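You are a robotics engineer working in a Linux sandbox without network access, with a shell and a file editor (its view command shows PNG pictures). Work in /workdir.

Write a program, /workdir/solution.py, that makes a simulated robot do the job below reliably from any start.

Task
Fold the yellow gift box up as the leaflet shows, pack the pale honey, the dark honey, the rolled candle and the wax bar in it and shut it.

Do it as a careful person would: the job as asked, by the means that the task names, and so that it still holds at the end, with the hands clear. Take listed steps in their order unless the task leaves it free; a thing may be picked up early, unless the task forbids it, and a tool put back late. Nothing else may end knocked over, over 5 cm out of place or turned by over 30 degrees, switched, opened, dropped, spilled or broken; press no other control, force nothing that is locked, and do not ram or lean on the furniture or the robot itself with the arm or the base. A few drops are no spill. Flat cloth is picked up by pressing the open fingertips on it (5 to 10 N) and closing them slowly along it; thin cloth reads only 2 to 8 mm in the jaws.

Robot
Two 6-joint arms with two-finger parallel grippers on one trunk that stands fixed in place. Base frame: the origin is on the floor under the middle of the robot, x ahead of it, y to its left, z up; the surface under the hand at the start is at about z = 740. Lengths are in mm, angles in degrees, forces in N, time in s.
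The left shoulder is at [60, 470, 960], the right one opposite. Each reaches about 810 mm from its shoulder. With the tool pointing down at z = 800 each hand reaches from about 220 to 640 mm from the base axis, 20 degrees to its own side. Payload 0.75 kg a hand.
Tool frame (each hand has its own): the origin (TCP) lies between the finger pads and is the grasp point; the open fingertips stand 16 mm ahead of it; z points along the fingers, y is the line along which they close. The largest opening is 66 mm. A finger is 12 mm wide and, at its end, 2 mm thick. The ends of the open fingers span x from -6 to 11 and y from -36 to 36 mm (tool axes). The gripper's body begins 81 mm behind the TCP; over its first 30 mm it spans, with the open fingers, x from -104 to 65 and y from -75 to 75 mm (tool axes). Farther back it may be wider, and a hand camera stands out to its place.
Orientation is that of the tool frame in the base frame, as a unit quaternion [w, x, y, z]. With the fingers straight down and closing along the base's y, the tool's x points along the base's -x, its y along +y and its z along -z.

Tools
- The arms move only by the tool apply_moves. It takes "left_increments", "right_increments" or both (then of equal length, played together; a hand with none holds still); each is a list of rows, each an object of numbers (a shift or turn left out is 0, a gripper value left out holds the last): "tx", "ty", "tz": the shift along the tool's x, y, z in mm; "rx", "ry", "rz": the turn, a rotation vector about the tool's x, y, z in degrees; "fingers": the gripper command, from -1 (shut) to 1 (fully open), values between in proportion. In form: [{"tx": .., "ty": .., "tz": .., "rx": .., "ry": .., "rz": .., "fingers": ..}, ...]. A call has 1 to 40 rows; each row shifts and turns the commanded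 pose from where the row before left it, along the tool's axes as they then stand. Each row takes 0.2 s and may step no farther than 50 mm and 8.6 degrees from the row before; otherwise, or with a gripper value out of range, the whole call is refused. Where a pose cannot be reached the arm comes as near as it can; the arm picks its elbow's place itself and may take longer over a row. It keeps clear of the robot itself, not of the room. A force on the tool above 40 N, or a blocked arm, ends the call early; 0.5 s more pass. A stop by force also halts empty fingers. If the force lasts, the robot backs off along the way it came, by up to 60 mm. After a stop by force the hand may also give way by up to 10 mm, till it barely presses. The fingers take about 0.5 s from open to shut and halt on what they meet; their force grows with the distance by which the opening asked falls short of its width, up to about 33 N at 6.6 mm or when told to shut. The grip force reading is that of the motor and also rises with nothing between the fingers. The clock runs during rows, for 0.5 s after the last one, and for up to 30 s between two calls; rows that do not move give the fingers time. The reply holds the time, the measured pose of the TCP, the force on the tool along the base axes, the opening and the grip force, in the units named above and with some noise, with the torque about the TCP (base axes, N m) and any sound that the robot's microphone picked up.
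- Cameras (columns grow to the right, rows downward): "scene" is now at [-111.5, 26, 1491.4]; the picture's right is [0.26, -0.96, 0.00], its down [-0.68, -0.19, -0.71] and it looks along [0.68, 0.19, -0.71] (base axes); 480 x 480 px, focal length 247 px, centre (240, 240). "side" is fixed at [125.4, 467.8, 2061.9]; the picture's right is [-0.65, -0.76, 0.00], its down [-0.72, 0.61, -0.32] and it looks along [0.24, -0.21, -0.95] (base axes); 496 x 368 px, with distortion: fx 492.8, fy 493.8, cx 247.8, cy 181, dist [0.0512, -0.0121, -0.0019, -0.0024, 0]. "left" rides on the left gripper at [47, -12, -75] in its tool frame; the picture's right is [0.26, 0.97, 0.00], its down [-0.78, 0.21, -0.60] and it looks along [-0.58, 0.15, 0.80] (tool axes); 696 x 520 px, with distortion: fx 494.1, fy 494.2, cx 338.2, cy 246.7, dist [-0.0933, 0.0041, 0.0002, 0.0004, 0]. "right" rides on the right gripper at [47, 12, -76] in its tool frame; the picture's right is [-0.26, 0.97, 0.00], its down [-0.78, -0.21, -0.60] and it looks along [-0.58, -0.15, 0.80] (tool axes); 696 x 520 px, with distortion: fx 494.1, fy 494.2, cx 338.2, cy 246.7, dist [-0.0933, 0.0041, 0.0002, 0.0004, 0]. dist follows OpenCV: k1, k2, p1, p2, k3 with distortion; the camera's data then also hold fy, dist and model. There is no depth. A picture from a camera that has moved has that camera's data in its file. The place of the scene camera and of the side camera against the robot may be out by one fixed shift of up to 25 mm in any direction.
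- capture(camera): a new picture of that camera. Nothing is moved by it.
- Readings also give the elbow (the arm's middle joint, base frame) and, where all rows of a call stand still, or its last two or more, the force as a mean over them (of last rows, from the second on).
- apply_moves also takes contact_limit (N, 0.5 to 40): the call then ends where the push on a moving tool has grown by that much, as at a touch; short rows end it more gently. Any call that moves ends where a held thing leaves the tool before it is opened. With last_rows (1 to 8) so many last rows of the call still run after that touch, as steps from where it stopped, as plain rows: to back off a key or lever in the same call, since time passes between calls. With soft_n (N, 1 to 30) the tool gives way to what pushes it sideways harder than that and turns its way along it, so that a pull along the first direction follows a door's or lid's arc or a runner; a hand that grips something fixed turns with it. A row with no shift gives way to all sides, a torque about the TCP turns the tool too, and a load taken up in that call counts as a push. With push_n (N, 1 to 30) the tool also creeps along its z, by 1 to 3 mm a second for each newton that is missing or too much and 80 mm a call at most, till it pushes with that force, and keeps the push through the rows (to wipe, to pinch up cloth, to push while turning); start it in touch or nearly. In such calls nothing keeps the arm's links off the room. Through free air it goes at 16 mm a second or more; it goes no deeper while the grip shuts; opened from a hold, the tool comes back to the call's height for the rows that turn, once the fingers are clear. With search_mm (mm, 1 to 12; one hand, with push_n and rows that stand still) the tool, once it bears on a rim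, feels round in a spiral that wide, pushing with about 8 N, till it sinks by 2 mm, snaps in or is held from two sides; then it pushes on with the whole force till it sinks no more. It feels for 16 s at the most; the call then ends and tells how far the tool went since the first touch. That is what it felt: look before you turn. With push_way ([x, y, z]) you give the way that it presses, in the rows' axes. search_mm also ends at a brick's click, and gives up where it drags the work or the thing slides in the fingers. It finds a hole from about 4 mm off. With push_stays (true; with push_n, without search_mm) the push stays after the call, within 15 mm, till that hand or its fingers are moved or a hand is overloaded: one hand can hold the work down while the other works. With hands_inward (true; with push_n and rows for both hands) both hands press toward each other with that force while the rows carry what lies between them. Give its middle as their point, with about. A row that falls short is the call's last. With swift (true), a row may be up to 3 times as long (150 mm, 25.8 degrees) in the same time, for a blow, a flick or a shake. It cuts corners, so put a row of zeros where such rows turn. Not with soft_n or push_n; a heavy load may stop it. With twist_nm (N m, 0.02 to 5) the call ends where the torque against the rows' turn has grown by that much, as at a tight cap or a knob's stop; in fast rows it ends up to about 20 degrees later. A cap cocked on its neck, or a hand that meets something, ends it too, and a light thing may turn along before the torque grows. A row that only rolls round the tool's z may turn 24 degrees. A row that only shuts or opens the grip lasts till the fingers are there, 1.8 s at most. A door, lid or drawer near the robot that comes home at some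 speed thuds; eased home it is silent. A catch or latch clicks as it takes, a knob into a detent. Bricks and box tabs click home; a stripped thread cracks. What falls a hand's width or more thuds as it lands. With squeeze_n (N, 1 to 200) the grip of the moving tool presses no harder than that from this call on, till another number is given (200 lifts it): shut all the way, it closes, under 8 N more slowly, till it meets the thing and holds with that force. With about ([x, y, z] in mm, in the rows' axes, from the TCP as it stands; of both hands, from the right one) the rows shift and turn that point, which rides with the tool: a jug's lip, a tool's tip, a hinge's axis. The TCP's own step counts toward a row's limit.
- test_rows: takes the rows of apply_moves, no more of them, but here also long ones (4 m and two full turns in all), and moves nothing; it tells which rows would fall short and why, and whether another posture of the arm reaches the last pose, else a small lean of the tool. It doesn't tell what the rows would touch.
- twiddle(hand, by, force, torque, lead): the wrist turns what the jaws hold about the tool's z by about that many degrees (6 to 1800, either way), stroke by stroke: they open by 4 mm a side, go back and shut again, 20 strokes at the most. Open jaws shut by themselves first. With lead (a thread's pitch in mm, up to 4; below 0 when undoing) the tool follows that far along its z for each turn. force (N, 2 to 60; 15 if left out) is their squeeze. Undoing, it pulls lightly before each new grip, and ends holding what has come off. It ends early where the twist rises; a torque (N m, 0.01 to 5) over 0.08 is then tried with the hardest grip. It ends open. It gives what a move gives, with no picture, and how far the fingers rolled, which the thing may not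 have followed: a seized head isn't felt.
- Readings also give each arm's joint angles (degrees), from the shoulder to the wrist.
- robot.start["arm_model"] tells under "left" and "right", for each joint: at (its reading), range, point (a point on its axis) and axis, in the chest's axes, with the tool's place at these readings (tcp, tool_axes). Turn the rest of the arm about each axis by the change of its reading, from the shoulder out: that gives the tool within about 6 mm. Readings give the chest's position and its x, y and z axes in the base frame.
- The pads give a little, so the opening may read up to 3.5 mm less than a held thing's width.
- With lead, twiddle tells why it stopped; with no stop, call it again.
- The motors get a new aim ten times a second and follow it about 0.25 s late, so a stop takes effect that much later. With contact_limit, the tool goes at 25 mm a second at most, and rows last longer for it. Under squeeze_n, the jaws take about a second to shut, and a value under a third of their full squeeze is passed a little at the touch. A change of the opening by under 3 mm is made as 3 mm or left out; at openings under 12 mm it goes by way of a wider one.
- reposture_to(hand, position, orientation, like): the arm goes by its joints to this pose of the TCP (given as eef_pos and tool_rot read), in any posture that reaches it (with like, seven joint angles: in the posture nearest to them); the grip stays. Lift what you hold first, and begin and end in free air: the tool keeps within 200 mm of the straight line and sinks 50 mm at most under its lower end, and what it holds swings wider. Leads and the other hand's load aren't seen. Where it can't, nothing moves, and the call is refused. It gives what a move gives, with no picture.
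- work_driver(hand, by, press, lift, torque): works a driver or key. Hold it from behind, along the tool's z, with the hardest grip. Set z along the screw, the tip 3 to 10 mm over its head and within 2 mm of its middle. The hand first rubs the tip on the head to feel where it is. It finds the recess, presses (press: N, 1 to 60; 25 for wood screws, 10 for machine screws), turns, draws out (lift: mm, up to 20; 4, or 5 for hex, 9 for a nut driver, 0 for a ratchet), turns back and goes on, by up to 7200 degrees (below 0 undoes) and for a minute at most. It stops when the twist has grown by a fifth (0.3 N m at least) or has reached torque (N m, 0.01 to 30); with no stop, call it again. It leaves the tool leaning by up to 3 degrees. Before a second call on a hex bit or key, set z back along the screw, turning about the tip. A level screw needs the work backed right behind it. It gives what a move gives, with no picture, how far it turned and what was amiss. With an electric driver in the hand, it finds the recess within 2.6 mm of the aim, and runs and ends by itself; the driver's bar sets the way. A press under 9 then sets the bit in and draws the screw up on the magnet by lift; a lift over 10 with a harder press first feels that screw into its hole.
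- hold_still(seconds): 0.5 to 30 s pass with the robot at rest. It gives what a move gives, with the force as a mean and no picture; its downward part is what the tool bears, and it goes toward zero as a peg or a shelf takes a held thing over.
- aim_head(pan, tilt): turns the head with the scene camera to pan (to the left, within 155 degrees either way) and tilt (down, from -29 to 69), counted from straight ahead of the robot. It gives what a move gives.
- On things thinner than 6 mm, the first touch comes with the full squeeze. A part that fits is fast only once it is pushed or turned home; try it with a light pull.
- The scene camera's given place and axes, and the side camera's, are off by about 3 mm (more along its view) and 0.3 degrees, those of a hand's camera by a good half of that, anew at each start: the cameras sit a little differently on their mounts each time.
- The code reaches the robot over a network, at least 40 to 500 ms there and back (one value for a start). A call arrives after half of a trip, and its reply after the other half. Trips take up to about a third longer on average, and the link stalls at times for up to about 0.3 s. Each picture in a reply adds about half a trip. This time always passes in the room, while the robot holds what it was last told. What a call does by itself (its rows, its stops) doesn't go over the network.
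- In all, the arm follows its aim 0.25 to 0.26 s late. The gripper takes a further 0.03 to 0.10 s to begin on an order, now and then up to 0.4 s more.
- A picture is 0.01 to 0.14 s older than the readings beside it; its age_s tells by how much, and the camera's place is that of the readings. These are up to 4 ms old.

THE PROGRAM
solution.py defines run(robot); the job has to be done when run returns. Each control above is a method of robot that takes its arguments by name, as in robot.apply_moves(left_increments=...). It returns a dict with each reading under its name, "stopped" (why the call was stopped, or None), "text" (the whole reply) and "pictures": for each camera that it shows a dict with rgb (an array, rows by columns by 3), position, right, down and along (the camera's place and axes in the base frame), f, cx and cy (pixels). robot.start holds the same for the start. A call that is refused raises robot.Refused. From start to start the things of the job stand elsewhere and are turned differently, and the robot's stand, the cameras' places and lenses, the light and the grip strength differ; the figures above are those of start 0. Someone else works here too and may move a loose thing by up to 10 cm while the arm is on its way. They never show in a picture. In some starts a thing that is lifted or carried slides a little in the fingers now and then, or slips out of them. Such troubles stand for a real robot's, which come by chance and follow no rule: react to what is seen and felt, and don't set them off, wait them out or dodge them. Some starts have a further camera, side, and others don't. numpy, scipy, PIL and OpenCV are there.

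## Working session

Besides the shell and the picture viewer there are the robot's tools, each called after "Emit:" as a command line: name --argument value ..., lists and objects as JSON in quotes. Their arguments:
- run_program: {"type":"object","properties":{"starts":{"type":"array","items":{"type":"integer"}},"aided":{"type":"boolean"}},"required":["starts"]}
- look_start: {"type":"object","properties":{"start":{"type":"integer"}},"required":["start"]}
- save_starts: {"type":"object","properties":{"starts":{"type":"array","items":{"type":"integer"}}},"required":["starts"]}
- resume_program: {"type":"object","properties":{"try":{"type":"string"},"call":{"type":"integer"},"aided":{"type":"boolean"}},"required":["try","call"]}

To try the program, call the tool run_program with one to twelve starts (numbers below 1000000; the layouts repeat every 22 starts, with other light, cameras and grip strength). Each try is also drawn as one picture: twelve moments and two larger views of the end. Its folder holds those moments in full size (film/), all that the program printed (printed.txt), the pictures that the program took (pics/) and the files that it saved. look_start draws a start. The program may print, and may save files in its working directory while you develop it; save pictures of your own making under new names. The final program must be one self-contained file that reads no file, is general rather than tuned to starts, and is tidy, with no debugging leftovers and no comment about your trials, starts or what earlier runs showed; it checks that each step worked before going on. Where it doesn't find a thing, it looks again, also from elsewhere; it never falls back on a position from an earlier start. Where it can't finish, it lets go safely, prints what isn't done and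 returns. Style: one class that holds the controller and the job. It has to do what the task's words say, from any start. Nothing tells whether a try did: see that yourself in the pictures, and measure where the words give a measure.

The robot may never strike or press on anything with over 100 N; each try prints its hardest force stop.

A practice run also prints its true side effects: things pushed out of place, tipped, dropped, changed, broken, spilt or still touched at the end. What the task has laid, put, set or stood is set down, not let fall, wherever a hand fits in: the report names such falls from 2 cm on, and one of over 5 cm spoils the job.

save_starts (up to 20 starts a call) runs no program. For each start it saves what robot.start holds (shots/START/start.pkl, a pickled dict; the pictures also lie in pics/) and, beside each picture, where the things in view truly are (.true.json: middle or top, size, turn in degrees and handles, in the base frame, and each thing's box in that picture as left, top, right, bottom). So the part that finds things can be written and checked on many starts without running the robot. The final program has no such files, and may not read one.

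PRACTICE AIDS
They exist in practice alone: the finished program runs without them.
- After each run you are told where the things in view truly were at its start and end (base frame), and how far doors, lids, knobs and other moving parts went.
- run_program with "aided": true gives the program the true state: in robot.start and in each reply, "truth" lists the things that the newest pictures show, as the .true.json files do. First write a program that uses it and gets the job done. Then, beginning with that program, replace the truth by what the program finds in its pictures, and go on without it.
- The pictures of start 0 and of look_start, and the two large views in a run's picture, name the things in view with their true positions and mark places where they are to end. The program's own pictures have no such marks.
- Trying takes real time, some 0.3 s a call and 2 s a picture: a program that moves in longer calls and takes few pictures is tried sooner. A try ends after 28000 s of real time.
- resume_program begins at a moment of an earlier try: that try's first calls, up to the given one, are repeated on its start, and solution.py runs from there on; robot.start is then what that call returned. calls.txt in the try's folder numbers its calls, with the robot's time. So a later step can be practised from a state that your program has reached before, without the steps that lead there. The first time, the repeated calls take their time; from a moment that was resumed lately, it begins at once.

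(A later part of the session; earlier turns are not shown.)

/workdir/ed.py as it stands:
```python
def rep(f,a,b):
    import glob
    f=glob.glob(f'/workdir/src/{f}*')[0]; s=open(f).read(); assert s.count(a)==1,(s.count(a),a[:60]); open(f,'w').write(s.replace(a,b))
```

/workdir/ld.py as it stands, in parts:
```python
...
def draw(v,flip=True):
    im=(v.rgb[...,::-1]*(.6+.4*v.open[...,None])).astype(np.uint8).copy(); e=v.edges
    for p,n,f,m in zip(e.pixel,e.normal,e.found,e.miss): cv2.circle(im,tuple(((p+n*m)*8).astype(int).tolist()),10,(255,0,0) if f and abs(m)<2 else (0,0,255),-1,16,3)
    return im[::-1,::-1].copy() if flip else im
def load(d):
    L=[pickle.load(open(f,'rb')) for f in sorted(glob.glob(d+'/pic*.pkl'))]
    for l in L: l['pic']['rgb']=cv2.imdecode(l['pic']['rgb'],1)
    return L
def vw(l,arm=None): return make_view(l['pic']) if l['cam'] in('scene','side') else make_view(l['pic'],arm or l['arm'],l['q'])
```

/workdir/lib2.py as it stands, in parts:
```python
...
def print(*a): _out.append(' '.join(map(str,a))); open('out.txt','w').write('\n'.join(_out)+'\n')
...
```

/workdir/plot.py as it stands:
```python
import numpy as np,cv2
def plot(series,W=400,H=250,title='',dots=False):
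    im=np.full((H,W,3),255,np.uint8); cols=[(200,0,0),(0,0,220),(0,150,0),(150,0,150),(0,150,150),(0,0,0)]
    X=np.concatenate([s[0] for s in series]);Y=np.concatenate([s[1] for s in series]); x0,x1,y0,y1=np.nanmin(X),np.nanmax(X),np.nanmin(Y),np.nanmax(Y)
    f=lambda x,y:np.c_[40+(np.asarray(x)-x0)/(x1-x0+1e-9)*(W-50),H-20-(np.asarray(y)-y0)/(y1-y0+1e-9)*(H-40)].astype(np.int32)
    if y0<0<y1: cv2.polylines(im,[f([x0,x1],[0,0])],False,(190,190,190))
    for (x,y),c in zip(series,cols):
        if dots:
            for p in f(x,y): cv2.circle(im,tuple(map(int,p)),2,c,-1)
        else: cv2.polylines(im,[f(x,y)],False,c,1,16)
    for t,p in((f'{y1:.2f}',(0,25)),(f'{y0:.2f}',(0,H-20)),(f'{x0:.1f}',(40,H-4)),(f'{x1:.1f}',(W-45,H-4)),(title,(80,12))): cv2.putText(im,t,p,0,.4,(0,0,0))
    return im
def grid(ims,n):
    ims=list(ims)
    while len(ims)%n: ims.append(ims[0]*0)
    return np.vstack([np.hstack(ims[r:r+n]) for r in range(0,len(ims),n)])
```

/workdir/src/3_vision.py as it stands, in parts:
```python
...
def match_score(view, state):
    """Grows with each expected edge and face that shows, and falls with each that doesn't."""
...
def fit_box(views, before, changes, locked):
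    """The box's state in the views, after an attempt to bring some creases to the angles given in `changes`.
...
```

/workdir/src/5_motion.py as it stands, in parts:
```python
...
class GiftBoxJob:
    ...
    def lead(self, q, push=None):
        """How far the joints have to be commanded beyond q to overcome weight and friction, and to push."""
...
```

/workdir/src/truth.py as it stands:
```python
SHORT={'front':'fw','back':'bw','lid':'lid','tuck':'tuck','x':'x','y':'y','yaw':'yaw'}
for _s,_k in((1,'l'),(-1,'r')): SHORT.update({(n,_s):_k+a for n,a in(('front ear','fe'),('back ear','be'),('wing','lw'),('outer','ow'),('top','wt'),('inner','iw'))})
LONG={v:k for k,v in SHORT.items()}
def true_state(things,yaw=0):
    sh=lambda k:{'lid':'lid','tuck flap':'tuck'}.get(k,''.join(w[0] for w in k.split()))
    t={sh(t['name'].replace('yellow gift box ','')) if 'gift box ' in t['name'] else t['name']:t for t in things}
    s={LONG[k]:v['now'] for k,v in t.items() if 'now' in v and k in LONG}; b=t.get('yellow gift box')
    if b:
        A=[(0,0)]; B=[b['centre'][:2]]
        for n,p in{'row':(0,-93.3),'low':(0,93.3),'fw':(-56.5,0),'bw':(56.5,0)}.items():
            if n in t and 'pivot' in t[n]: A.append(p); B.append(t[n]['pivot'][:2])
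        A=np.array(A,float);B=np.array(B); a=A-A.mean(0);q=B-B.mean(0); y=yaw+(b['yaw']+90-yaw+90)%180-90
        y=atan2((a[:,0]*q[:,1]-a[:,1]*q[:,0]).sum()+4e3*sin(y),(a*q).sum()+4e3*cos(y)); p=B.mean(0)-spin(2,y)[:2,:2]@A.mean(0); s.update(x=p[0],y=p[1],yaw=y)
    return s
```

Emit:
run_program --starts '[2,3,4,5]' --aided true

```text
start 2: the program ran to its end; ended at 683 s after 298 calls; force stops 1, the hardest at 41 N; side effects: gift left inner is still touched; picture: runs/100_start2/film.png
truly, at the start (base frame, mm): yellow gift box middle [405.0, 415.0, 741.0], turned -115.0 degrees; pale honey middle [422.0, -77.0, 767.0], turned 123.0 degrees; yellow gift box inside top [409.0, 413.0, 743.0], turned -115.0 degrees; dark honey middle [379.0, -9.0, 767.0], turned 123.0 degrees; rolled candle middle [506.0, -23.0, 765.0], turned 123.0 degrees; wax bar middle [463.0, 44.0, 758.0], turned -147.0 degrees; yellow gift box front wall middle [326.0, 452.0, 741.0], turned to 0.0 degrees (shut 90.0, open 0.0); yellow gift box back wall middle [485.0, 378.0, 741.0], turned to -0.0 degrees (shut 90.0, open 0.0); yellow gift box right outer wall middle [352.0, 302.0, 741.0], turned to -0.0 degrees (shut 90.0, open 0.0); yellow gift box right front ear middle [278.0, 347.0, 741.0], turned to -0.0 degrees (shut 90.0, open 0.0); yellow gift box right back ear middle [435.0, 274.0, 741.0], turned to 0.0 degrees (shut 90.0, open 0.0); yellow gift box right wall top middle [338.0, 270.0, 741.0], turned to 0.0 degrees (shut 90.0, open 0.0); yellow gift box left outer wall middle [458.0, 528.0, 741.0], turned to -0.0 degrees (shut 90.0, open 0.0); yellow gift box left front ear middle [375.0, 556.0, 741.0], turned to -0.0 degrees (shut 90.0, open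 0.0); yellow gift box left back ear middle [532.0, 483.0, 741.0], turned to 0.0 degrees (shut 90.0, open 0.0); yellow gift box right inner wall middle [323.0, 239.0, 741.0], turned to 0.0 degrees (shut 90.0, open 0.0)
truly, at the end (base frame, mm): yellow gift box middle [477.0, 325.0, 741.0], turned -94.0 degrees; pale honey middle [422.0, -77.0, 767.0], turned 123.0 degrees; yellow gift box inside top [481.0, 325.0, 743.0], turned -94.0 degrees; dark honey middle [379.0, -9.0, 767.0], turned 123.0 degrees; rolled candle middle [506.0, -23.0, 765.0], turned 123.0 degrees; wax bar middle [463.0, 44.0, 758.0], turned -147.0 degrees; yellow gift box left inner wall middle [483.0, 413.0, 806.0], turned to 70.7 degrees (shut 90.0, open 0.0); yellow gift box left wall top middle [485.0, 445.0, 802.0], turned to 42.7 degrees (shut 90.0, open 0.0); yellow gift box left outer wall middle [484.0, 433.0, 770.0], turned to 63.9 degrees (shut 90.0, open 0.0); yellow gift box left front ear middle [438.0, 405.0, 776.0], turned to 119.9 degrees (shut 90.0, open 0.0); yellow gift box left back ear middle [523.0, 403.0, 776.0], turned to 112.4 degrees (shut 90.0, open 0.0); yellow gift box left lid wing middle [567.0, 425.0, 857.0], turned to 0.2 degrees (shut 90.0, open 0.0); yellow gift box front wall middle [412.0, 330.0, 771.0], turned to 74.0 degrees (shut 90.0, open 0.0); yellow gift box back wall middle [541.0, 322.0, 772.0], turned to 76.9 degrees (shut 90.0, open 0.0); yellow gift box lid middle [561.0, 320.0, 856.0], turned to -0.2 degrees (shut 90.0, open 0.0); yellow gift box tuck flap middle [580.0, 319.0, 937.0], turned to -0.0 degrees (shut 90.0, open 0.0)
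truly, parts that move: yellow gift box front wall turns from 90 (shut) to 0 (open) degrees: 0 at the start, -0.1 to 144.3 on the way, 74 at the end; yellow gift box back wall turns from 90 (shut) to 0 (open) degrees: -0 at the start, -0 to 144.1 on the way, 76.9 at the end; yellow gift box right outer wall turns from 90 (shut) to 0 (open) degrees: -0 at the start, -0 to 88.4 on the way, 43.4 at the end; yellow gift box right front ear turns from 90 (shut) to 0 (open) degrees: -0 at the start, -5.5 to 148.9 on the way, 84.3 at the end; yellow gift box right back ear turns from 90 (shut) to 0 (open) degrees: 0 at the start, -5.4 to 135.9 on the way, 76.4 at the end; yellow gift box right wall top turns from 90 (shut) to 0 (open) degrees: 0 at the start, 0 to 1.2 on the way, 1.1 at the end; yellow gift box left outer wall turns from 90 (shut) to 0 (open) degrees: -0 at the start, -0 to 90.5 on the way, 63.9 at the end; yellow gift box left front ear turns from 90 (shut) to 0 (open) degrees: -0 at the start, -17.5 to 151.4 on the way, 119.9 at the end

start 3: the program ran to its end; ended at 701 s after 302 calls; force stops 1, the hardest at 49 N; side effects: gift left inner is still touched; picture: runs/100_start3/film.png
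truly, at the start (base frame, mm): yellow gift box middle [286.0, 341.0, 741.0], turned -94.0 degrees; pale honey middle [434.0, -50.0, 767.0], turned -141.0 degrees; yellow gift box inside top [290.0, 341.0, 743.0], turned -94.0 degrees; dark honey middle [372.0, -100.0, 767.0], turned -141.0 degrees; rolled candle middle [372.0, 28.0, 765.0], turned -141.0 degrees; wax bar middle [309.0, -22.0, 758.0], turned -51.0 degrees; honey gift fittings board middle [372.0, -36.0, 744.0], turned -141.0 degrees; yellow gift box back wall middle [374.0, 335.0, 741.0], turned to -0.0 degrees (shut 90.0, open 0.0); yellow gift box lid middle [460.0, 330.0, 741.0], turned to -0.0 degrees (shut 90.0, open 0.0); yellow gift box left lid wing middle [467.0, 435.0, 741.0], turned to 0.0 degrees (shut 90.0, open 0.0); yellow gift box left back ear middle [380.0, 450.0, 741.0], turned to 0.0 degrees (shut 90.0, open 0.0); yellow gift box right lid wing middle [454.0, 225.0, 741.0], turned to 0.0 degrees (shut 90.0, open 0.0); yellow gift box right back ear middle [365.0, 221.0, 741.0], turned to 0.0 degrees (shut 90.0, open 0.0); yellow gift box tuck flap middle [543.0, 325.0, 741.0], turned to -0.0 degrees (shut 90.0, open 0.0); yellow gift box right inner wall middle [274.0, 147.0, 741.0], turned to 0.0 degrees (shut 90.0, open 0.0); yellow gift box left outer wall middle [294.0, 466.0, 741.0], turned to -0.0 degrees (shut 90.0, open 0.0)
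truly, at the end (base frame, mm): yellow gift box middle [464.0, 313.0, 741.0], turned -102.0 degrees; pale honey middle [434.0, -50.0, 767.0], turned -141.0 degrees; yellow gift box inside top [468.0, 312.0, 743.0], turned -102.0 degrees; dark honey middle [372.0, -100.0, 767.0], turned -141.0 degrees; rolled candle middle [372.0, 28.0, 765.0], turned -141.0 degrees; wax bar middle [309.0, -22.0, 758.0], turned -51.0 degrees; yellow gift box left inner wall middle [484.0, 405.0, 807.0], turned to 66.1 degrees (shut 90.0, open 0.0); yellow gift box left wall top middle [491.0, 436.0, 798.0], turned to 46.6 degrees (shut 90.0, open 0.0); yellow gift box left outer wall middle [488.0, 421.0, 768.0], turned to 58.1 degrees (shut 90.0, open 0.0); yellow gift box left front ear middle [441.0, 407.0, 778.0], turned to 98.0 degrees (shut 90.0, open 0.0); yellow gift box left back ear middle [522.0, 392.0, 777.0], turned to 91.9 degrees (shut 90.0, open 0.0); yellow gift box left lid wing middle [572.0, 397.0, 856.0], turned to 0.2 degrees (shut 90.0, open 0.0); yellow gift box front wall middle [400.0, 327.0, 771.0], turned to 72.0 degrees (shut 90.0, open 0.0); yellow gift box back wall middle [527.0, 299.0, 772.0], turned to 74.9 degrees (shut 90.0, open 0.0); yellow gift box lid middle [550.0, 294.0, 855.0], turned to -0.4 degrees (shut 90.0, open 0.0); yellow gift box tuck flap middle [571.0, 290.0, 935.0], turned to -0.0 degrees (shut 90.0, open 0.0)
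truly, parts that move: yellow gift box back wall turns from 90 (shut) to 0 (open) degrees: -0 at the start, -0 to 145.3 on the way, 74.9 at the end; yellow gift box lid turns from 90 (shut) to 0 (open) degrees: -0 at the start, -0.7 to 0.4 on the way, -0.4 at the end; yellow gift box left lid wing turns from 90 (shut) to 0 (open) degrees: 0 at the start, 0 to 0.2 on the way, 0.2 at the end; yellow gift box left back ear turns from 90 (shut) to 0 (open) degrees: 0 at the start, -21.2 to 128.6 on the way, 91.9 at the end; yellow gift box right lid wing turns from 90 (shut) to 0 (open) degrees: 0 at the start, 0 to 0.3 on the way, 0.3 at the end; yellow gift box right back ear turns from 90 (shut) to 0 (open) degrees: 0 at the start, -7.1 to 131.3 on the way, 73.9 at the end; yellow gift box tuck flap turns from 90 (shut) to 0 (open) degrees: -0 at the start, -0 to -0 on the way, -0 at the end; yellow gift box right inner wall turns from 90 (shut) to 0 (open) degrees: 0 at the start, 0 to 0.9 on the way, 0.9 at the end

start 4: the program ran to its end; ended at 617 s after 272 calls; force stops 0; side effects: none; picture: runs/100_start4/film.png
truly, at the start (base frame, mm): yellow gift box middle [367.0, 288.0, 741.0], turned -77.0 degrees; pale honey middle [381.0, -34.0, 767.0], turned -16.0 degrees; yellow gift box inside top [371.0, 289.0, 743.0], turned -77.0 degrees; dark honey middle [457.0, -57.0, 767.0], turned -16.0 degrees; rolled candle middle [352.0, -130.0, 765.0], turned -16.0 degrees; wax bar middle [429.0, -152.0, 758.0], turned 74.0 degrees; honey gift fittings board middle [405.0, -93.0, 744.0], turned -16.0 degrees; yellow gift box right front ear middle [309.0, 156.0, 741.0], turned to -0.0 degrees (shut 90.0, open 0.0); yellow gift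 box right inner wall middle [411.0, 99.0, 741.0], turned to 0.0 degrees (shut 90.0, open 0.0); yellow gift box right outer wall middle [395.0, 166.0, 741.0], turned to -0.0 degrees (shut 90.0, open 0.0); yellow gift box right wall top middle [403.0, 133.0, 741.0], turned to 0.0 degrees (shut 90.0, open 0.0); yellow gift box front wall middle [281.0, 268.0, 741.0], turned to 0.0 degrees (shut 90.0, open 0.0); yellow gift box right back ear middle [477.0, 196.0, 741.0], turned to 0.0 degrees (shut 90.0, open 0.0); yellow gift box back wall middle [453.0, 308.0, 741.0], turned to -0.0 degrees (shut 90.0, open 0.0); yellow gift box left front ear middle [256.0, 380.0, 741.0], turned to -0.0 degrees (shut 90.0, open 0.0); yellow gift box left outer wall middle [338.0, 410.0, 741.0], turned to -0.0 degrees (shut 90.0, open 0.0)
truly, at the end (base frame, mm): yellow gift box middle [446.0, 312.0, 741.0], turned -100.0 degrees; pale honey middle [381.0, -34.0, 767.0], turned -16.0 degrees; yellow gift box inside top [450.0, 312.0, 743.0], turned -100.0 degrees; dark honey middle [457.0, -57.0, 767.0], turned -16.0 degrees; rolled candle middle [352.0, -130.0, 765.0], turned -16.0 degrees; wax bar middle [429.0, -152.0, 758.0], turned 74.0 degrees; yellow gift box tuck flap middle [516.0, 300.0, 942.0], turned to -0.0 degrees (shut 90.0, open 0.0); yellow gift box lid middle [510.0, 301.0, 859.0], turned to -0.3 degrees (shut 90.0, open 0.0); yellow gift box left wall top middle [462.0, 401.0, 805.0], turned to 79.3 degrees (shut 90.0, open 0.0); yellow gift box front wall middle [389.0, 322.0, 773.0], turned to 87.3 degrees (shut 90.0, open 0.0); yellow gift box left lid wing middle [528.0, 405.0, 860.0], turned to 0.1 degrees (shut 90.0, open 0.0); yellow gift box left front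 ear middle [429.0, 407.0, 773.0], turned to 89.5 degrees (shut 90.0, open 0.0); yellow gift box right lid wing middle [492.0, 198.0, 860.0], turned to 0.4 degrees (shut 90.0, open 0.0); yellow gift box left inner wall middle [461.0, 398.0, 775.0], turned to 99.9 degrees (shut 90.0, open 0.0); yellow gift box left outer wall middle [462.0, 405.0, 773.0], turned to 89.6 degrees (shut 90.0, open 0.0); yellow gift box right front ear middle [398.0, 228.0, 773.0], turned to 87.3 degrees (shut 90.0, open 0.0)
truly, parts that move: yellow gift box right front ear turns from 90 (shut) to 0 (open) degrees: -0 at the start, -7.1 to 155.1 on the way, 87.3 at the end; yellow gift box right inner wall turns from 90 (shut) to 0 (open) degrees: 0 at the start, 0 to 1.2 on the way, 1.1 at the end; yellow gift box right outer wall turns from 90 (shut) to 0 (open) degrees: -0 at the start, -0 to 87.5 on the way, 43.8 at the end; yellow gift box right wall top turns from 90 (shut) to 0 (open) degrees: 0 at the start, 0 to 1.2 on the way, 1.1 at the end; yellow gift box front wall turns from 90 (shut) to 0 (open) degrees: 0 at the start, -0.1 to 144.9 on the way, 87.3 at the end; yellow gift box right back ear turns from 90 (shut) to 0 (open) degrees: 0 at the start, -8.3 to 124.9 on the way, 70.1 at the end; yellow gift box back wall turns from 90 (shut) to 0 (open) degrees: -0 at the start, -0 to 145.3 on the way, 86.2 at the end; yellow gift box left front ear turns from 90 (shut) to 0 (open) degrees: -0 at the start, -19.1 to 148.3 on the way, 89.5 at the end

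start 5: the program ran to its end; ended at 629 s after 293 calls; force stops 1, the hardest at 40 N; side effects: gift front is still touched; picture: runs/100_start5/film.png
truly, at the start (base frame, mm): yellow gift box middle [292.0, 275.0, 741.0], turned -77.0 degrees; pale honey middle [395.0, -36.0, 767.0], turned -20.0 degrees; yellow gift box inside top [296.0, 276.0, 743.0], turned -77.0 degrees; dark honey middle [470.0, -64.0, 767.0], turned -20.0 degrees; rolled candle middle [360.0, -130.0, 765.0], turned -20.0 degrees; wax bar middle [435.0, -158.0, 758.0], turned 70.0 degrees; yellow gift box lid middle [462.0, 314.0, 741.0], turned to -0.0 degrees (shut 90.0, open 0.0); yellow gift box back wall middle [378.0, 295.0, 741.0], turned to -0.0 degrees (shut 90.0, open 0.0); yellow gift box left lid wing middle [439.0, 417.0, 741.0], turned to 0.0 degrees (shut 90.0, open 0.0); yellow gift box left back ear middle [351.0, 407.0, 741.0], turned to 0.0 degrees (shut 90.0, open 0.0); yellow gift box tuck flap middle [543.0, 333.0, 741.0], turned to -0.0 degrees (shut 90.0, open 0.0); yellow gift box right lid wing middle [487.0, 212.0, 741.0], turned to 0.0 degrees (shut 90.0, open 0.0); yellow gift box right back ear middle [403.0, 183.0, 741.0], turned to 0.0 degrees (shut 90.0, open 0.0); yellow gift box left outer wall middle [264.0, 397.0, 741.0], turned to -0.0 degrees (shut 90.0, open 0.0); yellow gift box left wall top middle [256.0, 431.0, 741.0], turned to 0.0 degrees (shut 90.0, open 0.0); yellow gift box right outer wall middle [321.0, 153.0, 741.0], turned to -0.0 degrees (shut 90.0, open 0.0)
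truly, at the end (base frame, mm): yellow gift box middle [448.0, 308.0, 742.0], turned -106.0 degrees; pale honey middle [395.0, -36.0, 767.0], turned -20.0 degrees; yellow gift box inside top [452.0, 307.0, 743.0], turned -106.0 degrees; dark honey middle [470.0, -64.0, 767.0], turned -20.0 degrees; rolled candle middle [360.0, -130.0, 765.0], turned -20.0 degrees; wax bar middle [435.0, -158.0, 758.0], turned 70.0 degrees; yellow gift box left inner wall middle [477.0, 406.0, 807.0], turned to 68.3 degrees (shut 90.0, open 0.0); yellow gift box left front ear middle [442.0, 405.0, 773.0], turned to 86.8 degrees (shut 90.0, open 0.0); yellow gift box lid middle [520.0, 287.0, 858.0], turned to -0.2 degrees (shut 90.0, open 0.0); yellow gift box front wall middle [392.0, 324.0, 773.0], turned to 86.9 degrees (shut 90.0, open 0.0); yellow gift box left wall top middle [485.0, 435.0, 794.0], turned to 43.4 degrees (shut 90.0, open 0.0); yellow gift box left back ear middle [510.0, 388.0, 775.0], turned to 79.7 degrees (shut 90.0, open 0.0); yellow gift box left lid wing middle [549.0, 388.0, 858.0], turned to 0.4 degrees (shut 90.0, open 0.0); yellow gift box left outer wall middle [480.0, 416.0, 766.0], turned to 51.3 degrees (shut 90.0, open 0.0); yellow gift box back wall middle [507.0, 291.0, 773.0], turned to 81.1 degrees (shut 90.0, open 0.0); yellow gift box tuck flap middle [533.0, 283.0, 940.0], turned to -0.0 degrees (shut 90.0, open 0.0)
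truly, parts that move: yellow gift box lid turns from 90 (shut) to 0 (open) degrees: -0 at the start, -0.2 to 0.4 on the way, -0.2 at the end; yellow gift box back wall turns from 90 (shut) to 0 (open) degrees: -0 at the start, -0 to 145.3 on the way, 81.1 at the end; yellow gift box left lid wing turns from 90 (shut) to 0 (open) degrees: 0 at the start, 0 to 0.4 on the way, 0.4 at the end; yellow gift box left back ear turns from 90 (shut) to 0 (open) degrees: 0 at the start, -20.2 to 131.3 on the way, 79.7 at the end; yellow gift box tuck flap turns from 90 (shut) to 0 (open) degrees: -0 at the start, -0 to -0 on the way, -0 at the end; yellow gift box right lid wing turns from 90 (shut) to 0 (open) degrees: 0 at the start, 0 to 0.3 on the way, 0.3 at the end; yellow gift box right back ear turns from 90 (shut) to 0 (open) degrees: 0 at the start, -6.9 to 130.8 on the way, 73.2 at the end; yellow gift box left outer wall turns from 90 (shut) to 0 (open) degrees: -0 at the start, -0 to 90.8 on the way, 51.3 at the end
```

```bash
cd /workdir; ./keep 100; ./sm 100 "FAIL|HALT|STOP|step14" 130; ./lg 100 4 248 300 | tail -28
```

```text
== 100_start2: #238 step14 lock_side[1] t=536
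#238 step14 lock_side[1] t=536
FAIL lock_side (1,) the tabs of the side wall didn't click
298 STOP stopped in row 5 (left hand): the force on the tool passed its limit at 41 N (the readings are from [ 8 69 69] e [0. 0. 0
FAIL lock_side (1,) stopped in row 5 (left hand): the force on the tool passed its limit at 41 N (the readings
HALT stopped in row 5 (left hand): the force on the tool passed its limit at 41 N (the readings are from after the stop); the comm
== 100_start3: #247 step14 lock_side[1] t=561
#247 step14 lock_side[1] t=561
FAIL lock_side (1,) the tabs of the side wall didn't click
302 STOP stopped in row 6 (left hand): the force on the tool passed its limit at 49 N (the readings are from [ 5 59 70] e [0. 0. 0
FAIL lock_side (1,) stopped in row 6 (left hand): the force on the tool passed its limit at 49 N (the readings
HALT stopped in row 6 (left hand): the force on the tool passed its limit at 49 N (the readings are from after the stop); the comm
== 100_start4: #268 step15 lock_side[-1] t=610
#236 step14 lock_side[1] t=529
FAIL lock_side (-1,) the arm can't reach the work
FAIL lock_side (-1,) the arm can't reach the work
HALT the arm can't reach the work
== 100_start5: #257 step14 lock_side[1] t=537
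#257 step14 lock_side[1] t=537
FAIL lock_side (1,) the tabs of the side wall didn't click
293 STOP stopped in row 21 (left hand): the force on the tool passed its limit at 40 N (the readings are from [-13 62 110] e [0. 0
FAIL lock_side (1,) stopped in row 21 (left hand): the force on the tool passed its limit at 40 N (the reading
HALT stopped in row 21 (left hand): the force on the tool passed its limit at 40 N (the readings are from after the stop); the com
248 stroke [-8 75 85] e [0.2 -0.3 2.9] F [6 -3 -3] w 63.5 box[-6 -2 1]-0/0 low=83
249 stroke [-8 80 62] e [0.7 0.1 1.2] F [-5 -2 4] w 63.9 box[-5 -2 1]-0/0 liw=18
250 stroke [-8 66 63] e [0.9 -0. 3.4] F [5 2 -1] w 45.3 box[-5 -11 1]0/0 liw=16 low=85
251 stroke [-8 60 54] e [0.8 0.7 1.3] F [1 2 6] w 42.8 box[-4 -12 1]0/0 lwt=70 liw=39 low=90 lbe=98 bw=80
252 stroke [-8 56 46] e [1. 2. 1.8] F [-2 2 7] w 39.4 box[-4 -17 1]0/0 liw=55 lfe=91 lbe=96
253 stroke [-8 82 35] e [0.2 0.2 0.9] F [-1 -2 5] w 26.4 box[-4 0 1]-0/0 liw=86 lwt=67 low=89 lbe=90
254 stroke [-8 80 20] e [1.6 0.4 1.7] F [3 1 4] w 27.3 box[-4 0 1]-0/0 liw=93
255 stroke [-8 85 20] e [1.1 -1.1 0.5] F [-4 -2 3] w 22.3 box[-4 1 1]-0/0 liw=98
256 stroke [-8 88 21] e [-0.4 -0.4 -0.5] F [-4 -2 2] w 15.2 box[-5 1 2]-0/1 liw=106 bw=81
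257 stroke [-8 89 24] e [0. 0. 0.] F [1 1 0] w 9.9 box[-3 0 5]1/2 liw=113
258 stroke [-8 90 22] e [-1.6 0.8 -6.2] F [-1 0 8] w 10.2 box[-2 1 3]2/1 
259 stroke [-8 90 23] e [-6.2 -1.4 -8.4] F [7 0 0] w 8.4 box[-8 -1 1]1/0 liw=110 lwt=70
260 stroke [-8 90 22] e [-4.7 -1.1 -7.6] F [-7 0 13] w 8.1 box[-7 -1 1]1/0 
261 lock_side [-8 86 20] e [-1.8 2.1 -5. ] F [-4 5 13] w 11.8 box[-5 -3 2]1/0 low=90 liw=101 lwt=79 bw=83
262 heard: click, click
262 lock_side [-8 85 20] e [-1.2 2.7 -4.1] F [-7 6 14] w 16.1 box[-5 -6 3]1/1 
263 stroke [-8 90 26] e [-7.9 -0.3 -10.2] F [2 -1 -4] w 40.0 box[-9 -4 1]1/0 fw=87 bw=86
264 stroke [-8 90 92] e [-4.2 -0.6 -9.8] F [0 0 -6] w 40.0 box[-9 -4 1]1/0 
LOOK 1 [450.1 311.1 -10.2] d [3.9 -1. -0.3] lwt=89/79 liw=89/100 row=19/44
#268 step15 lock_side[-1] t=610
FAIL lock_side (-1,) the arm can't reach the work
LOOK 1 [451.1 311.3 -10.1] d [4.9 -0.9 -0.2] lwt=89/79 liw=89/100 row=19/44
FAIL lock_side (-1,) the arm can't reach the work
HALT the arm can't reach the work
```

```bash
cd /workdir && grep -n "loose" lib*.py | cut -c1-330; grep -h -A3 STOP data/09[89]*/out.txt | sed 's/  */ /g; s/\[ /[/g; s/stopped in //' | cut -c1-170 | head -32; grep -h HALT data/100_start2/out.txt; for s in 2 3 5; do echo == $s; ./lg 100 $s 236 300 "travel|reposture|seat" | awk '/step14/{p=1} p&&!q{print} /FAIL/{q=1}' | cut -c1-125 | tail -n +4; done
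```

```text
lib3.py:103:        s.h=h; s.kin=Kin(start,h); s.cmd=tool(start,h); s.cam=inv(s.cmd)@campose(start['pictures'][h]); s.loose=True
lib3.py:156:                say(s.n,'STOP',s.last['stopped'][:110]); a.q=a.read(s.last); a.cmd=tool(s.last,a.h); a.bias=a.bias-a.lead(a.q); a.loose=True; break
lib3.py:168:        if not s.arm.loose: s.arm.bias*=.5
lib3.py:194:        a.cmd=M; a.q=q; a.loose=False; s.keep()
81 STOP row 2 (left hand): the force on the tool passed its limit at 55 N (the readings are from [-83 102 29] e [0. 0. 0.] F [-1 -3 14] w 63.8 box[-8 1 2]1/0 lfe=26
FAIL raise_wall (-1,) row 2 (left hand): the force on the tool passed its limit at 55 N (the readings
82 grip [-83 102 29] e [0.4 0.2 -0.1] F [0 -1 7] w 63.4 box[-7 2 2]1/0 
83 let_go [-83 80 59] e [-5.7 0.2 -4.1] F [5 2 -7] w 64.3 box[-14 -20 23]1/3 fw=-2 bw=81
--
57 STOP row 4 (left hand): the held thing left the tool; the commanded pose is now the measured o [85 102 16] e [0. 0. 0.] F [-1 0 4] w 45.6 box[-11 -5 2]-0/0 lbe=26
FAIL raise_wall (1,) row 4 (left hand): the held thing left the tool; the commanded pose is now the 
58 grip [85 102 16] e [0.1 0. 0. ] F [0 0 3] w 45.6 box[-11 -5 2]-0/0 
59 let_go [85 85 51] e [-4. 1.4 -9.5] F [-1 1 -4] w 46.1 box[-11 -5 2]-0/0 
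--
87 STOP row 4 (left hand): the held thing left the tool; the commanded pose is now the measured o [-89 101 18] e [0. 0. 0.] F [-5 4 1] w 46.2 box[-8 -7 2]2/0 lfe=25
FAIL raise_wall (-1,) row 4 (left hand): the held thing left the tool; the commanded pose is now the 
88 grip [-89 101 18] e [-0.1 0.1 0.1] F [-4 4 1] w 46.2 box[-8 -7 2]2/0 
89 let_go [-88 83 52] e [-1.7 -0.2 -7.8] F [-2 1 -5] w 46.2 box[-8 -7 2]2/0 
--
264 STOP row 2 (left hand): the held thing left the tool; the commanded pose is now the measured o [-10 88 22] e [0. 0. 0.] F [0 0 0] w 14.3 box[-9 -4 3]-0/1 liw=108 lwt=
FAIL lock_side (1,) row 2 (left hand): the held thing left the tool; the commanded pose is now the 
265 grip [-10 88 22] e [1. -0.4 0.6] F [2 0 1] w 29.8 box[-10 2 2]-2/0 liw=92 lwt=64
266 let_go [-20 91 60] e [-6.5 -1.8 -11.7] F [7 0 -5] w 29.8 box[-23 6 15]1/7 
--
55 STOP row 4 (left hand): the held thing left the tool; the commanded pose is now the measured o [84 100 18] e [0. 0. 0.] F [0 -1 0] w 45.8 box[2 -6 2]1/0 lbe=26
FAIL raise_wall (1,) row 4 (left hand): the held thing left the tool; the commanded pose is now the 
56 grip [84 100 18] e [0.1 0.1 0.1] F [1 0 0] w 45.8 box[2 -6 2]1/0 
57 let_go [84 81 52] e [-0.4 1.2 -4.3] F [-2 2 -4] w 45.8 box[2 -6 2]1/0 
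--
168 STOP reposture_to was refused: it found no way there; nothing moved [21 -116 308] e [-2.1 2. -1.2] F [1 0 -4] w 25.1 box[-3 -3 2]-0/0 
LOOK 0 [352.7 464.2 -2.2] d [5.4 6.3 0.8] bw=76/69 rbe=-0/76
FAIL fold_ear (1, -1) reposture_to was refused: it found no way there; nothing moved
169 travel [21 -116 308] e [-0.1 0.2 -0.6] F [-3 3 -1] w 25.1 box[-3 -3 2]-0/0 
--
267 STOP row 6 (left hand): the held thing left the tool; the commanded pose is now the measured o [-5 91 24] e [0. 0. 0.] F [0 -1 -1] w 10.6 box[-3 -6 4]1/2 liw=116 bw=8
FAIL lock_side (1,) row 6 (left hand): the held thing left the tool; the commanded pose is now the 
HALT stopped in row 5 (left hand): the force on the tool passed its limit at 41 N (the readings are from after the stop); the commanded pose is now the measured one
== 2
242 settle [-8 188 70] e [-0.2 0.1 0.3] F [7 6 -4] w 31.9 box[2 -8 1]-1/0 
243 grip [-8 188 70] e [-0.4 0.2 0.5] F [6 5 0] w 2.0 box[2 -8 2]-1/0 
244 lock_side [-8 51 94] e [0.5 -0.2 0.5] F [-6 4 3] w 2.0 box[3 -6 1]-1/0 liw=15 lwt=45 lfe=89 low=89 lbe=89 bw=75
245 lock_side [-8 38 67] e [1.1 0.3 2.7] F [4 -2 -2] w 24.2 box[3 -6 1]-1/0 liw=20 lwt=62 lbe=91
246 stroke [-8 35 66] e [1.3 -0.4 2.2] F [7 -2 -2] w 27.3 box[3 -6 1]-1/0 liw=22 lwt=67
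247 stroke [-8 36 73] e [1.6 0.1 -0.2] F [-7 -2 4] w 26.9 box[3 -7 1]-1/0 liw=24 lwt=72 low=86 lbe=90
248 stroke [-8 49 70] e [2. -0.5 0. ] F [-6 -2 4] w 0.0 box[3 -4 1]-1/0 
249 stroke [-8 47 70] e [1.7 -0.2 -0.3] F [-6 2 4] w 0.0 box[3 -5 1]-1/0 lbe=88
250 stroke [-8 75 85] e [1.6 -0.8 1.3] F [7 -3 -2] w 63.6 box[4 -6 1]-1/0 lwt=74 low=83 bw=77
251 stroke [-8 80 62] e [2. -0.2 0.3] F [-6 -3 4] w 63.8 box[4 -5 1]-1/0 
252 stroke [-8 66 63] e [1.3 0.2 1.8] F [4 1 -2] w 44.9 box[4 -17 1]-0/0 liw=22 low=87 lbe=92
253 stroke [-8 60 54] e [2.7 1.5 0.8] F [0 2 6] w 42.6 box[4 -19 1]-1/0 lwt=66 liw=45 low=90 lfe=92 lbe=98
254 stroke [-8 56 46] e [2.5 1.4 1.4] F [1 3 7] w 39.5 box[4 -25 1]-0/0 lwt=64 liw=62 lbe=96
255 stroke [-5 82 36] e [0. 0. 0.] F [0 0 2] w 26.1 box[3 -8 1]-1/0 liw=96 lwt=57 lfe=89 lbe=90
256 stroke [-8 82 35] e [-0.8 -0.5 -0.1] F [1 2 0] w 26.0 box[1 -9 1]-0/0 low=89
257 stroke [-8 80 20] e [4.1 -1.8 7.1] F [0 1 6] w 27.2 box[3 -10 1]-2/0 liw=100 bw=79
258 stroke [-4 83 26] e [0. 0. 0.] F [1 1 1] w 22.4 box[3 -8 1]-2/0 liw=106
259 stroke [-8 85 20] e [2.1 -1.6 4.1] F [4 0 4] w 22.4 box[3 -8 1]-1/0 
260 stroke [-9 87 24] e [0. 0. 0.] F [0 0 0] w 16.6 box[0 -7 1]-1/0 liw=116 lwt=53
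261 stroke [-8 88 21] e [0.6 -1.3 3.2] F [-3 -1 3] w 14.3 box[2 -9 2]-1/0 liw=118 bw=80
262 stroke [-7 90 27] e [0. 0. 0.] F [0 1 0] w 11.1 box[3 -7 6]-0/2 liw=121 low=90 lwt=56
263 stroke [-11 89 13] e [0. 0. 0.] F [0 0 0] w 13.7 box[1 -6 2]-0/0 liw=117 lwt=58
264 stroke [-12 90 18] e [0. 0. 0.] F [-4 -2 2] w 10.3 box[2 -7 5]2/2 lwt=62
265 stroke [-8 90 22] e [4.6 0.4 -0.4] F [-5 -1 0] w 9.9 box[9 -6 9]1/1 
266 stroke [-8 90 23] e [3.2 -0.9 -4.5] F [4 1 -2] w 8.5 box[4 -8 5]-1/3 
267 stroke [-8 90 22] e [1.6 -1.1 -8.1] F [-1 -1 12] w 8.1 box[4 -9 2]-0/0 
268 lock_side [-8 86 20] e [1.6 1.2 -6.7] F [-3 5 12] w 11.7 box[4 -12 1]-0/0 liw=112 lwt=68 bw=82
269 lock_side [-8 85 20] e [5.2 0.8 -5.5] F [-4 5 12] w 16.4 box[6 -16 2]-1/1 liw=110 lwt=70
270 lock_side [-8 83 20] e [3.9 0.5 -5.4] F [-6 6 14] w 20.9 box[6 -20 3]-0/1 
271 lock_side [-8 82 20] e [4.1 1.7 -5.5] F [-6 6 12] w 25.0 box[6 -22 3]-0/1 
272 stroke [-8 90 26] e [0.7 -0.5 -10.1] F [-6 -1 1] w 38.4 box[2 6 2]-2/0 liw=97 low=88 lwt=54
273 stroke [-8 90 92] e [1.9 -0.3 -9.5] F [0 0 -6] w 38.6 box[-2 11 37]1/24 liw=92 lwt=51 fw=82
FAIL lock_side (1,) the tabs of the side wall didn't click
== 3
251 grip [-8 185 74] e [0.4 -1. 1.4] F [6 6 0] w 1.9 box[4 -6 2]-1/0 
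252 lock_side [-8 51 94] e [0.2 0.2 0. ] F [-6 4 4] w 1.9 box[4 -4 1]-1/0 liw=15 lwt=46 lfe=89 low=88 lbe=89 bw=77
253 lock_side [-8 38 67] e [1. 0.5 2.5] F [7 -3 -1] w 24.4 box[4 -4 1]-1/0 liw=18 lwt=63 lbe=91
254 stroke [-8 35 66] e [1.4 0.2 2. ] F [7 -1 -2] w 24.4 box[4 -4 1]-1/0 liw=20 lwt=68 lbe=93
255 stroke [-8 36 73] e [0.4 0.1 -0.5] F [-7 -2 3] w 27.0 box[3 -4 1]-0/0 lwt=73 low=86 lbe=90
256 stroke [-8 49 70] e [0.3 -0.9 -0.4] F [-7 -5 3] w 0.0 box[3 -3 1]-1/0 lwt=76 lbe=88
257 stroke [-8 47 70] e [-0.4 0.9 -0.5] F [-8 3 4] w 0.0 box[2 -1 1]-1/0 
258 stroke [-8 75 85] e [1. -0.7 1.6] F [8 -2 -3] w 63.6 box[3 -4 1]-1/0 lwt=78 low=82 bw=79
259 stroke [-8 80 62] e [1. -0.1 0. ] F [-6 -3 3] w 63.6 box[3 -4 1]-0/0 
260 stroke [-8 66 63] e [2.3 2.1 1.9] F [8 3 -3] w 44.8 box[4 -14 1]0/0 liw=17 low=86 lbe=90
261 stroke [-8 60 54] e [2.7 2.5 2. ] F [2 4 7] w 44.8 box[4 -15 1]0/0 lwt=72 liw=35 low=90 lfe=92 lbe=99
262 stroke [-8 56 46] e [2.9 2.3 1.5] F [3 2 7] w 39.2 box[4 -22 1]0/0 liw=54 lbe=96
263 stroke [-7 83 35] e [0. 0. 0.] F [0 -1 0] w 27.0 box[2 -4 2]-1/0 liw=85 lwt=68 lfe=89 lbe=90
264 stroke [-8 82 35] e [2.1 -1.2 6. ] F [4 1 -4] w 27.0 box[2 -6 5]-1/2 low=88
265 stroke [-8 81 20] e [4.1 -0.2 7. ] F [-1 1 5] w 27.4 box[3 -7 1]-1/0 liw=89 bw=80
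266 stroke [-8 85 20] e [3.5 -1.1 5.4] F [-6 -2 3] w 20.7 box[3 -6 1]-2/0 liw=97
267 stroke [-8 88 21] e [3.9 -0.7 5.4] F [-7 -2 2] w 14.1 box[4 -6 2]-1/0 liw=108 lwt=65
268 stroke [-5 90 30] e [0. 0. 0.] F [2 0 -1] w 13.3 box[2 -4 3]-2/1 liw=111 lwt=63
269 stroke [-8 90 22] e [-1.1 0.2 -6. ] F [2 0 7] w 9.6 box[3 -5 2]0/0 low=90 liw=113 lwt=67
270 stroke [-8 90 23] e [-2.5 -1.5 -7.2] F [7 2 -4] w 8.1 box[1 -7 2]-1/0 bw=82
271 stroke [-8 90 22] e [-1.4 0.1 -6.6] F [-9 -2 10] w 8.1 box[1 -5 1]-1/0 
272 lock_side [-8 86 20] e [-1.9 1.3 -5.2] F [-3 5 11] w 11.5 box[1 -9 2]-1/0 liw=106 lwt=74
273 lock_side [-8 85 20] e [-0.3 1.6 -4.5] F [-8 6 14] w 16.3 box[2 -12 2]-1/0 liw=104 lwt=77
274 lock_side [-8 83 20] e [0.5 1.8 -4.2] F [-7 6 13] w 21.1 box[3 -16 2]-0/1 
275 lock_side [-8 82 20] e [-0.2 2.8 -2.3] F [-8 6 15] w 24.1 box[3 -17 4]0/1 liw=102 lwt=79
276 stroke [-8 90 26] e [-4.8 -1.6 -10.5] F [-6 -2 3] w 40.3 box[-1 8 1]-3/0 liw=89 low=88 lwt=60
277 stroke [-8 90 92] e [-3.3 -0.9 -9.2] F [-1 0 -5] w 40.3 box[3 -9 6]-4/3 liw=68 lwt=46 lfe=88 low=66 lbe=84 fw=83
FAIL lock_side (1,) the tabs of the side wall didn't click
== 5
261 settle [-8 190 67] e [-0.2 -0.3 0. ] F [-1 -1 -6] w 31.9 box[4 6 1]0/0 
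262 grip [-8 190 67] e [0.2 0. 0.2] F [-1 -2 0] w 1.7 box[4 6 1]0/0 
263 lock_side [-8 51 94] e [0. 0.1 0.5] F [-5 4 4] w 1.7 box[4 6 2]0/0 liw=17 lwt=41 low=90 lfe=90 lbe=92 bw=76
264 lock_side [-8 38 67] e [0.1 0.9 1.7] F [6 -2 -3] w 24.4 box[5 6 1]0/0 liw=20 lwt=62 lbe=95
265 stroke [-8 35 66] e [0.1 0.3 2. ] F [7 -2 -2] w 24.4 box[5 6 1]0/0 liw=22 lwt=66 lbe=98
266 stroke [-8 36 73] e [0.5 -0.1 -0.2] F [-8 -3 3] w 27.2 box[4 5 1]0/0 lwt=71 low=88 lbe=95
267 stroke [-8 49 70] e [0.8 -1.5 0.3] F [-5 -3 4] w 0.0 box[5 5 1]0/0 lwt=73 low=86 lbe=90
268 stroke [-8 47 70] e [0.1 -1.3 0.3] F [-6 1 5] w 0.0 box[4 5 1]0/0 lbe=88
269 stroke [-8 75 85] e [0.1 -0.7 0.3] F [7 -3 -3] w 63.8 box[4 7 1]0/0 lwt=75 bw=78
270 stroke [-8 80 62] e [-0.1 -1. 0.3] F [-6 -3 4] w 63.8 box[5 7 1]-0/0 
271 stroke [-8 66 63] e [0.2 0.5 1.7] F [8 3 -2] w 44.8 box[6 -3 1]0/0 low=87 lbe=93
272 stroke [-8 60 54] e [1.4 1.2 2. ] F [2 3 7] w 44.8 box[7 -6 1]0/0 lwt=70 liw=38 low=91 lfe=95 lbe=99
273 stroke [-8 55 46] e [1.5 0.9 1.6] F [1 2 7] w 39.5 box[7 -13 1]0/0 lwt=67 liw=59 lbe=96
274 stroke [-8 82 35] e [0.9 -0.2 -0.5] F [2 1 4] w 25.8 box[7 4 1]-0/0 liw=92 lwt=62 low=89 lfe=89 lbe=89
275 stroke [-8 80 20] e [1.7 -2. 0.3] F [1 2 4] w 30.2 box[7 3 1]-0/0 liw=97 lwt=60 bw=80
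276 stroke [-8 85 20] e [0.5 -1.4 -1. ] F [-4 0 4] w 22.4 box[6 5 1]-0/0 liw=104
277 stroke [-8 88 21] e [-0.4 0.1 -2.4] F [-7 0 2] w 15.4 box[5 5 2]-0/0 liw=110 lwt=63
278 stroke [-8 90 22] e [0.6 -0.5 -1.1] F [4 0 -5] w 9.2 box[7 3 8]0/3 low=90 liw=117 bw=81
279 stroke [-8 90 23] e [-0.7 -0.6 -0.7] F [7 1 -5] w 8.4 box[6 4 3]0/1 
280 stroke [-8 90 22] e [0.8 0.2 -0.8] F [-5 -1 3] w 8.1 box[7 5 3]1/1 
281 lock_side [-8 86 20] e [0.5 0.3 2.5] F [-2 3 12] w 10.4 box[7 0 4]1/1 liw=111 lwt=69
282 lock_side [-8 85 20] e [4.1 1. 5.1] F [-4 6 13] w 14.0 box[9 -2 5]-0/2 liw=109 lwt=71
283 lock_side [-8 83 20] e [5. 1. 5.8] F [-7 6 14] w 18.2 box[10 -5 6]0/3 
284 lock_side [-8 82 20] e [4.9 0.1 5.7] F [-7 6 14] w 22.1 box[10 -9 6]0/3 liw=107 lwt=73
285 stroke [-8 90 26] e [0.1 -0.3 0.1] F [-4 -1 1] w 40.3 box[4 16 1]-2/0 liw=90 low=88 lwt=58
286 stroke [-8 90 92] e [0.5 -0.7 0. ] F [1 1 -7] w 40.3 box[5 11 16]-2/9 lwt=44 liw=70 low=73 lfe=87 lbe=86
FAIL lock_side (1,) the tabs of the side wall didn't click
```

```bash
cd /workdir && python3 - <<'EOF'
from ed import rep
rep(5,'''            arm.bias = arm.bias - self.lead(arm.q)
''','')
EOF
for s in 100_start2 100_start3 100_start4 100_start5 099_start9 099_start14; do echo == $s; awk '/step9 /{p=1} /FAIL lock/{p=0} p&&/^LOOK/{print}' data/$s/out.txt | sed 's/LOOK \([0-9]\) \[.*\] d/\1/; s/  */ /g; s/\[ /[/g' | tr '\n' ';'; echo; done; cat u6.py; cat ld.py
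```

```text
== 100_start2
1 [-1.9 7.5 0.7];1 [-2. 7.5 1.1] row=44/44;1 [-2.6 7.3 0.9] low=44/44;1 [-1.7 8.7 1.1];1 [-1.8 8.2 0.9] bw=81/82;
== 100_start3
1 [-3.9 5.4 0.8];1 [-4.7 5.9 0.8] row=45/44;1 [-4. 4.8 0.9] low=44/44;1 [-4. 5.7 0.8];1 [-3.7 6.1 0.8] bw=81/82;
== 100_start4
1 [3.5 -1.5 -0.3];1 [4.3 -1. -0.1] row=44/44;1 [2.8 -1.4 -0.4] low=43/43;1 [3.7 -0.5 -0.1] bw=82/84 row=22/44;1 [3.9 -1. -0.3] lwt=89/79 liw=89/100 row=19/44;
== 100_start5
1 [-6.1 -3.7 -0.2];1 [-6.5 -3.5 -0.3] row=43/43;1 [-5.8 -3.6 -0.2] low=44/43;1 [-5.5 -3.7 -0.1];1 [-5.5 -4.4 -0.2] bw=81/83;
== 099_start9
1 [-8.3 -6.6 -0.3];1 [-8.4 -5.8 -0.7] row=42/42;1 [-8.6 -6.4 -0.6] low=44/44;1 [-8.2 -6.6 -0.9];1 [-8.6 -6.9 -0.5];
== 099_start14
1 [-1.6 -0.3 0.2];1 [-2.4 0.4 0. ] row=46/45;1 [-2.6 -0.5 0. ] low=40/40;1 [-1.6 -0.4 -0. ];1 [-2.4 -0.3 0.1];
from ld import *
# replays the looks of a run
for d in sorted(glob.glob('data/'+sys.argv[1]+'*')):
    L=load(d); o=[]; last=None
    for l in L:
        if 'look' not in l['stack'] or l['state']==last or l['n']<int((sys.argv+[0])[2]): continue
        last=l['state']; v=vw(l); s,lead=fit_box([v],l['state'],l['changes'],l['locked']); T=l['T']
        o.append(f"{l['n']}:{support([v])[1]:.2f}"+(f" L{lead:.0f}" if lead<1e3 else '')+''.join(f' {SHORT[k]}={s[k]:.0f}/{T.get(k,0):.0f}' for k in CREASES if abs(s[k]-T.get(k,0))>4 and T.get(k,0)>-3))
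    print(d[5:],' | '.join(o))
import glob,pickle,time,sys
exec(compile(''.join(open(_f).read() for _f in sorted(glob.glob('/workdir/src/[0-9]*.py'))),'solution.py','exec'))
from plot import grid
np.set_printoptions(precision=1,suppress=True,linewidth=200)
exec(open('/workdir/src/truth.py').read())
def mkarm(start,h):
    import lib3
    k=lib3.Kin(start,h); return SimpleNamespace(name=h,sign=k.sg,shoulder=k.o,limits=k.rng,errors=np.zeros(15),mount=invert(lib3.tool(start,h))@camera_pose(start['pictures'][h]))
def readq(arm,r):
    import lib3
    return nearest_joints(arm,lib3.tool(r,arm.name),lib3.joints(r,arm.name))
def draw(v,flip=True):
    im=(v.rgb[...,::-1]*(.6+.4*v.open[...,None])).astype(np.uint8).copy(); e=v.edges
    for p,n,f,m in zip(e.pixel,e.normal,e.found,e.miss): cv2.circle(im,tuple(((p+n*m)*8).astype(int).tolist()),10,(255,0,0) if f and abs(m)<2 else (0,0,255),-1,16,3)
    return im[::-1,::-1].copy() if flip else im
def load(d):
    L=[pickle.load(open(f,'rb')) for f in sorted(glob.glob(d+'/pic*.pkl'))]
    for l in L: l['pic']['rgb']=cv2.imdecode(l['pic']['rgb'],1)
    return L
def vw(l,arm=None): return make_view(l['pic']) if l['cam'] in('scene','side') else make_view(l['pic'],arm or l['arm'],l['q'])
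```

```bash
cd /workdir && grep -n "def grid" -A6 plot.py | cut -c1-200; cat > u7.py <<'EOF'
from ld import *
# u7.py run n crease : shows a look and the scores of a crease
L=load('data/'+sys.argv[1]); ims=[]
for n in eval(sys.argv[2]):
    l=min(L,key=lambda l:abs(l['n']-n)); v=vw(l); s,lead=fit_box([v],l['state'],l['changes'],l['locked']); ims.append(draw(v))
    for k in sys.argv[3:]:
        c=LONG[k]; t=l['T'].get(c,0); print(l['n'],k,round(l['state'][c]),round(s[c]),t,[(a,round(match_score(v,{**s,c:a}))) for a in range(int(t)-28,int(t)+21,4)])
cv2.imwrite('v/a.png',np.hstack(ims))
EOF
python3 u7.py 100_start4 "[236]" row
```

```text
13:def grid(ims,n):
14-    ims=list(ims)
15-    while len(ims)%n: ims.append(ims[0]*0)
16-    return np.vstack([np.hstack(ims[r:r+n]) for r in range(0,len(ims),n)])
236 row 45 22 43.9 [(15, 886), (19, 887), (23, 887), (27, 886), (31, 882), (35, 878), (39, 876), (43, 874), (47, 872), (51, 870), (55, 868), (59, 865), (63, 861)]
```

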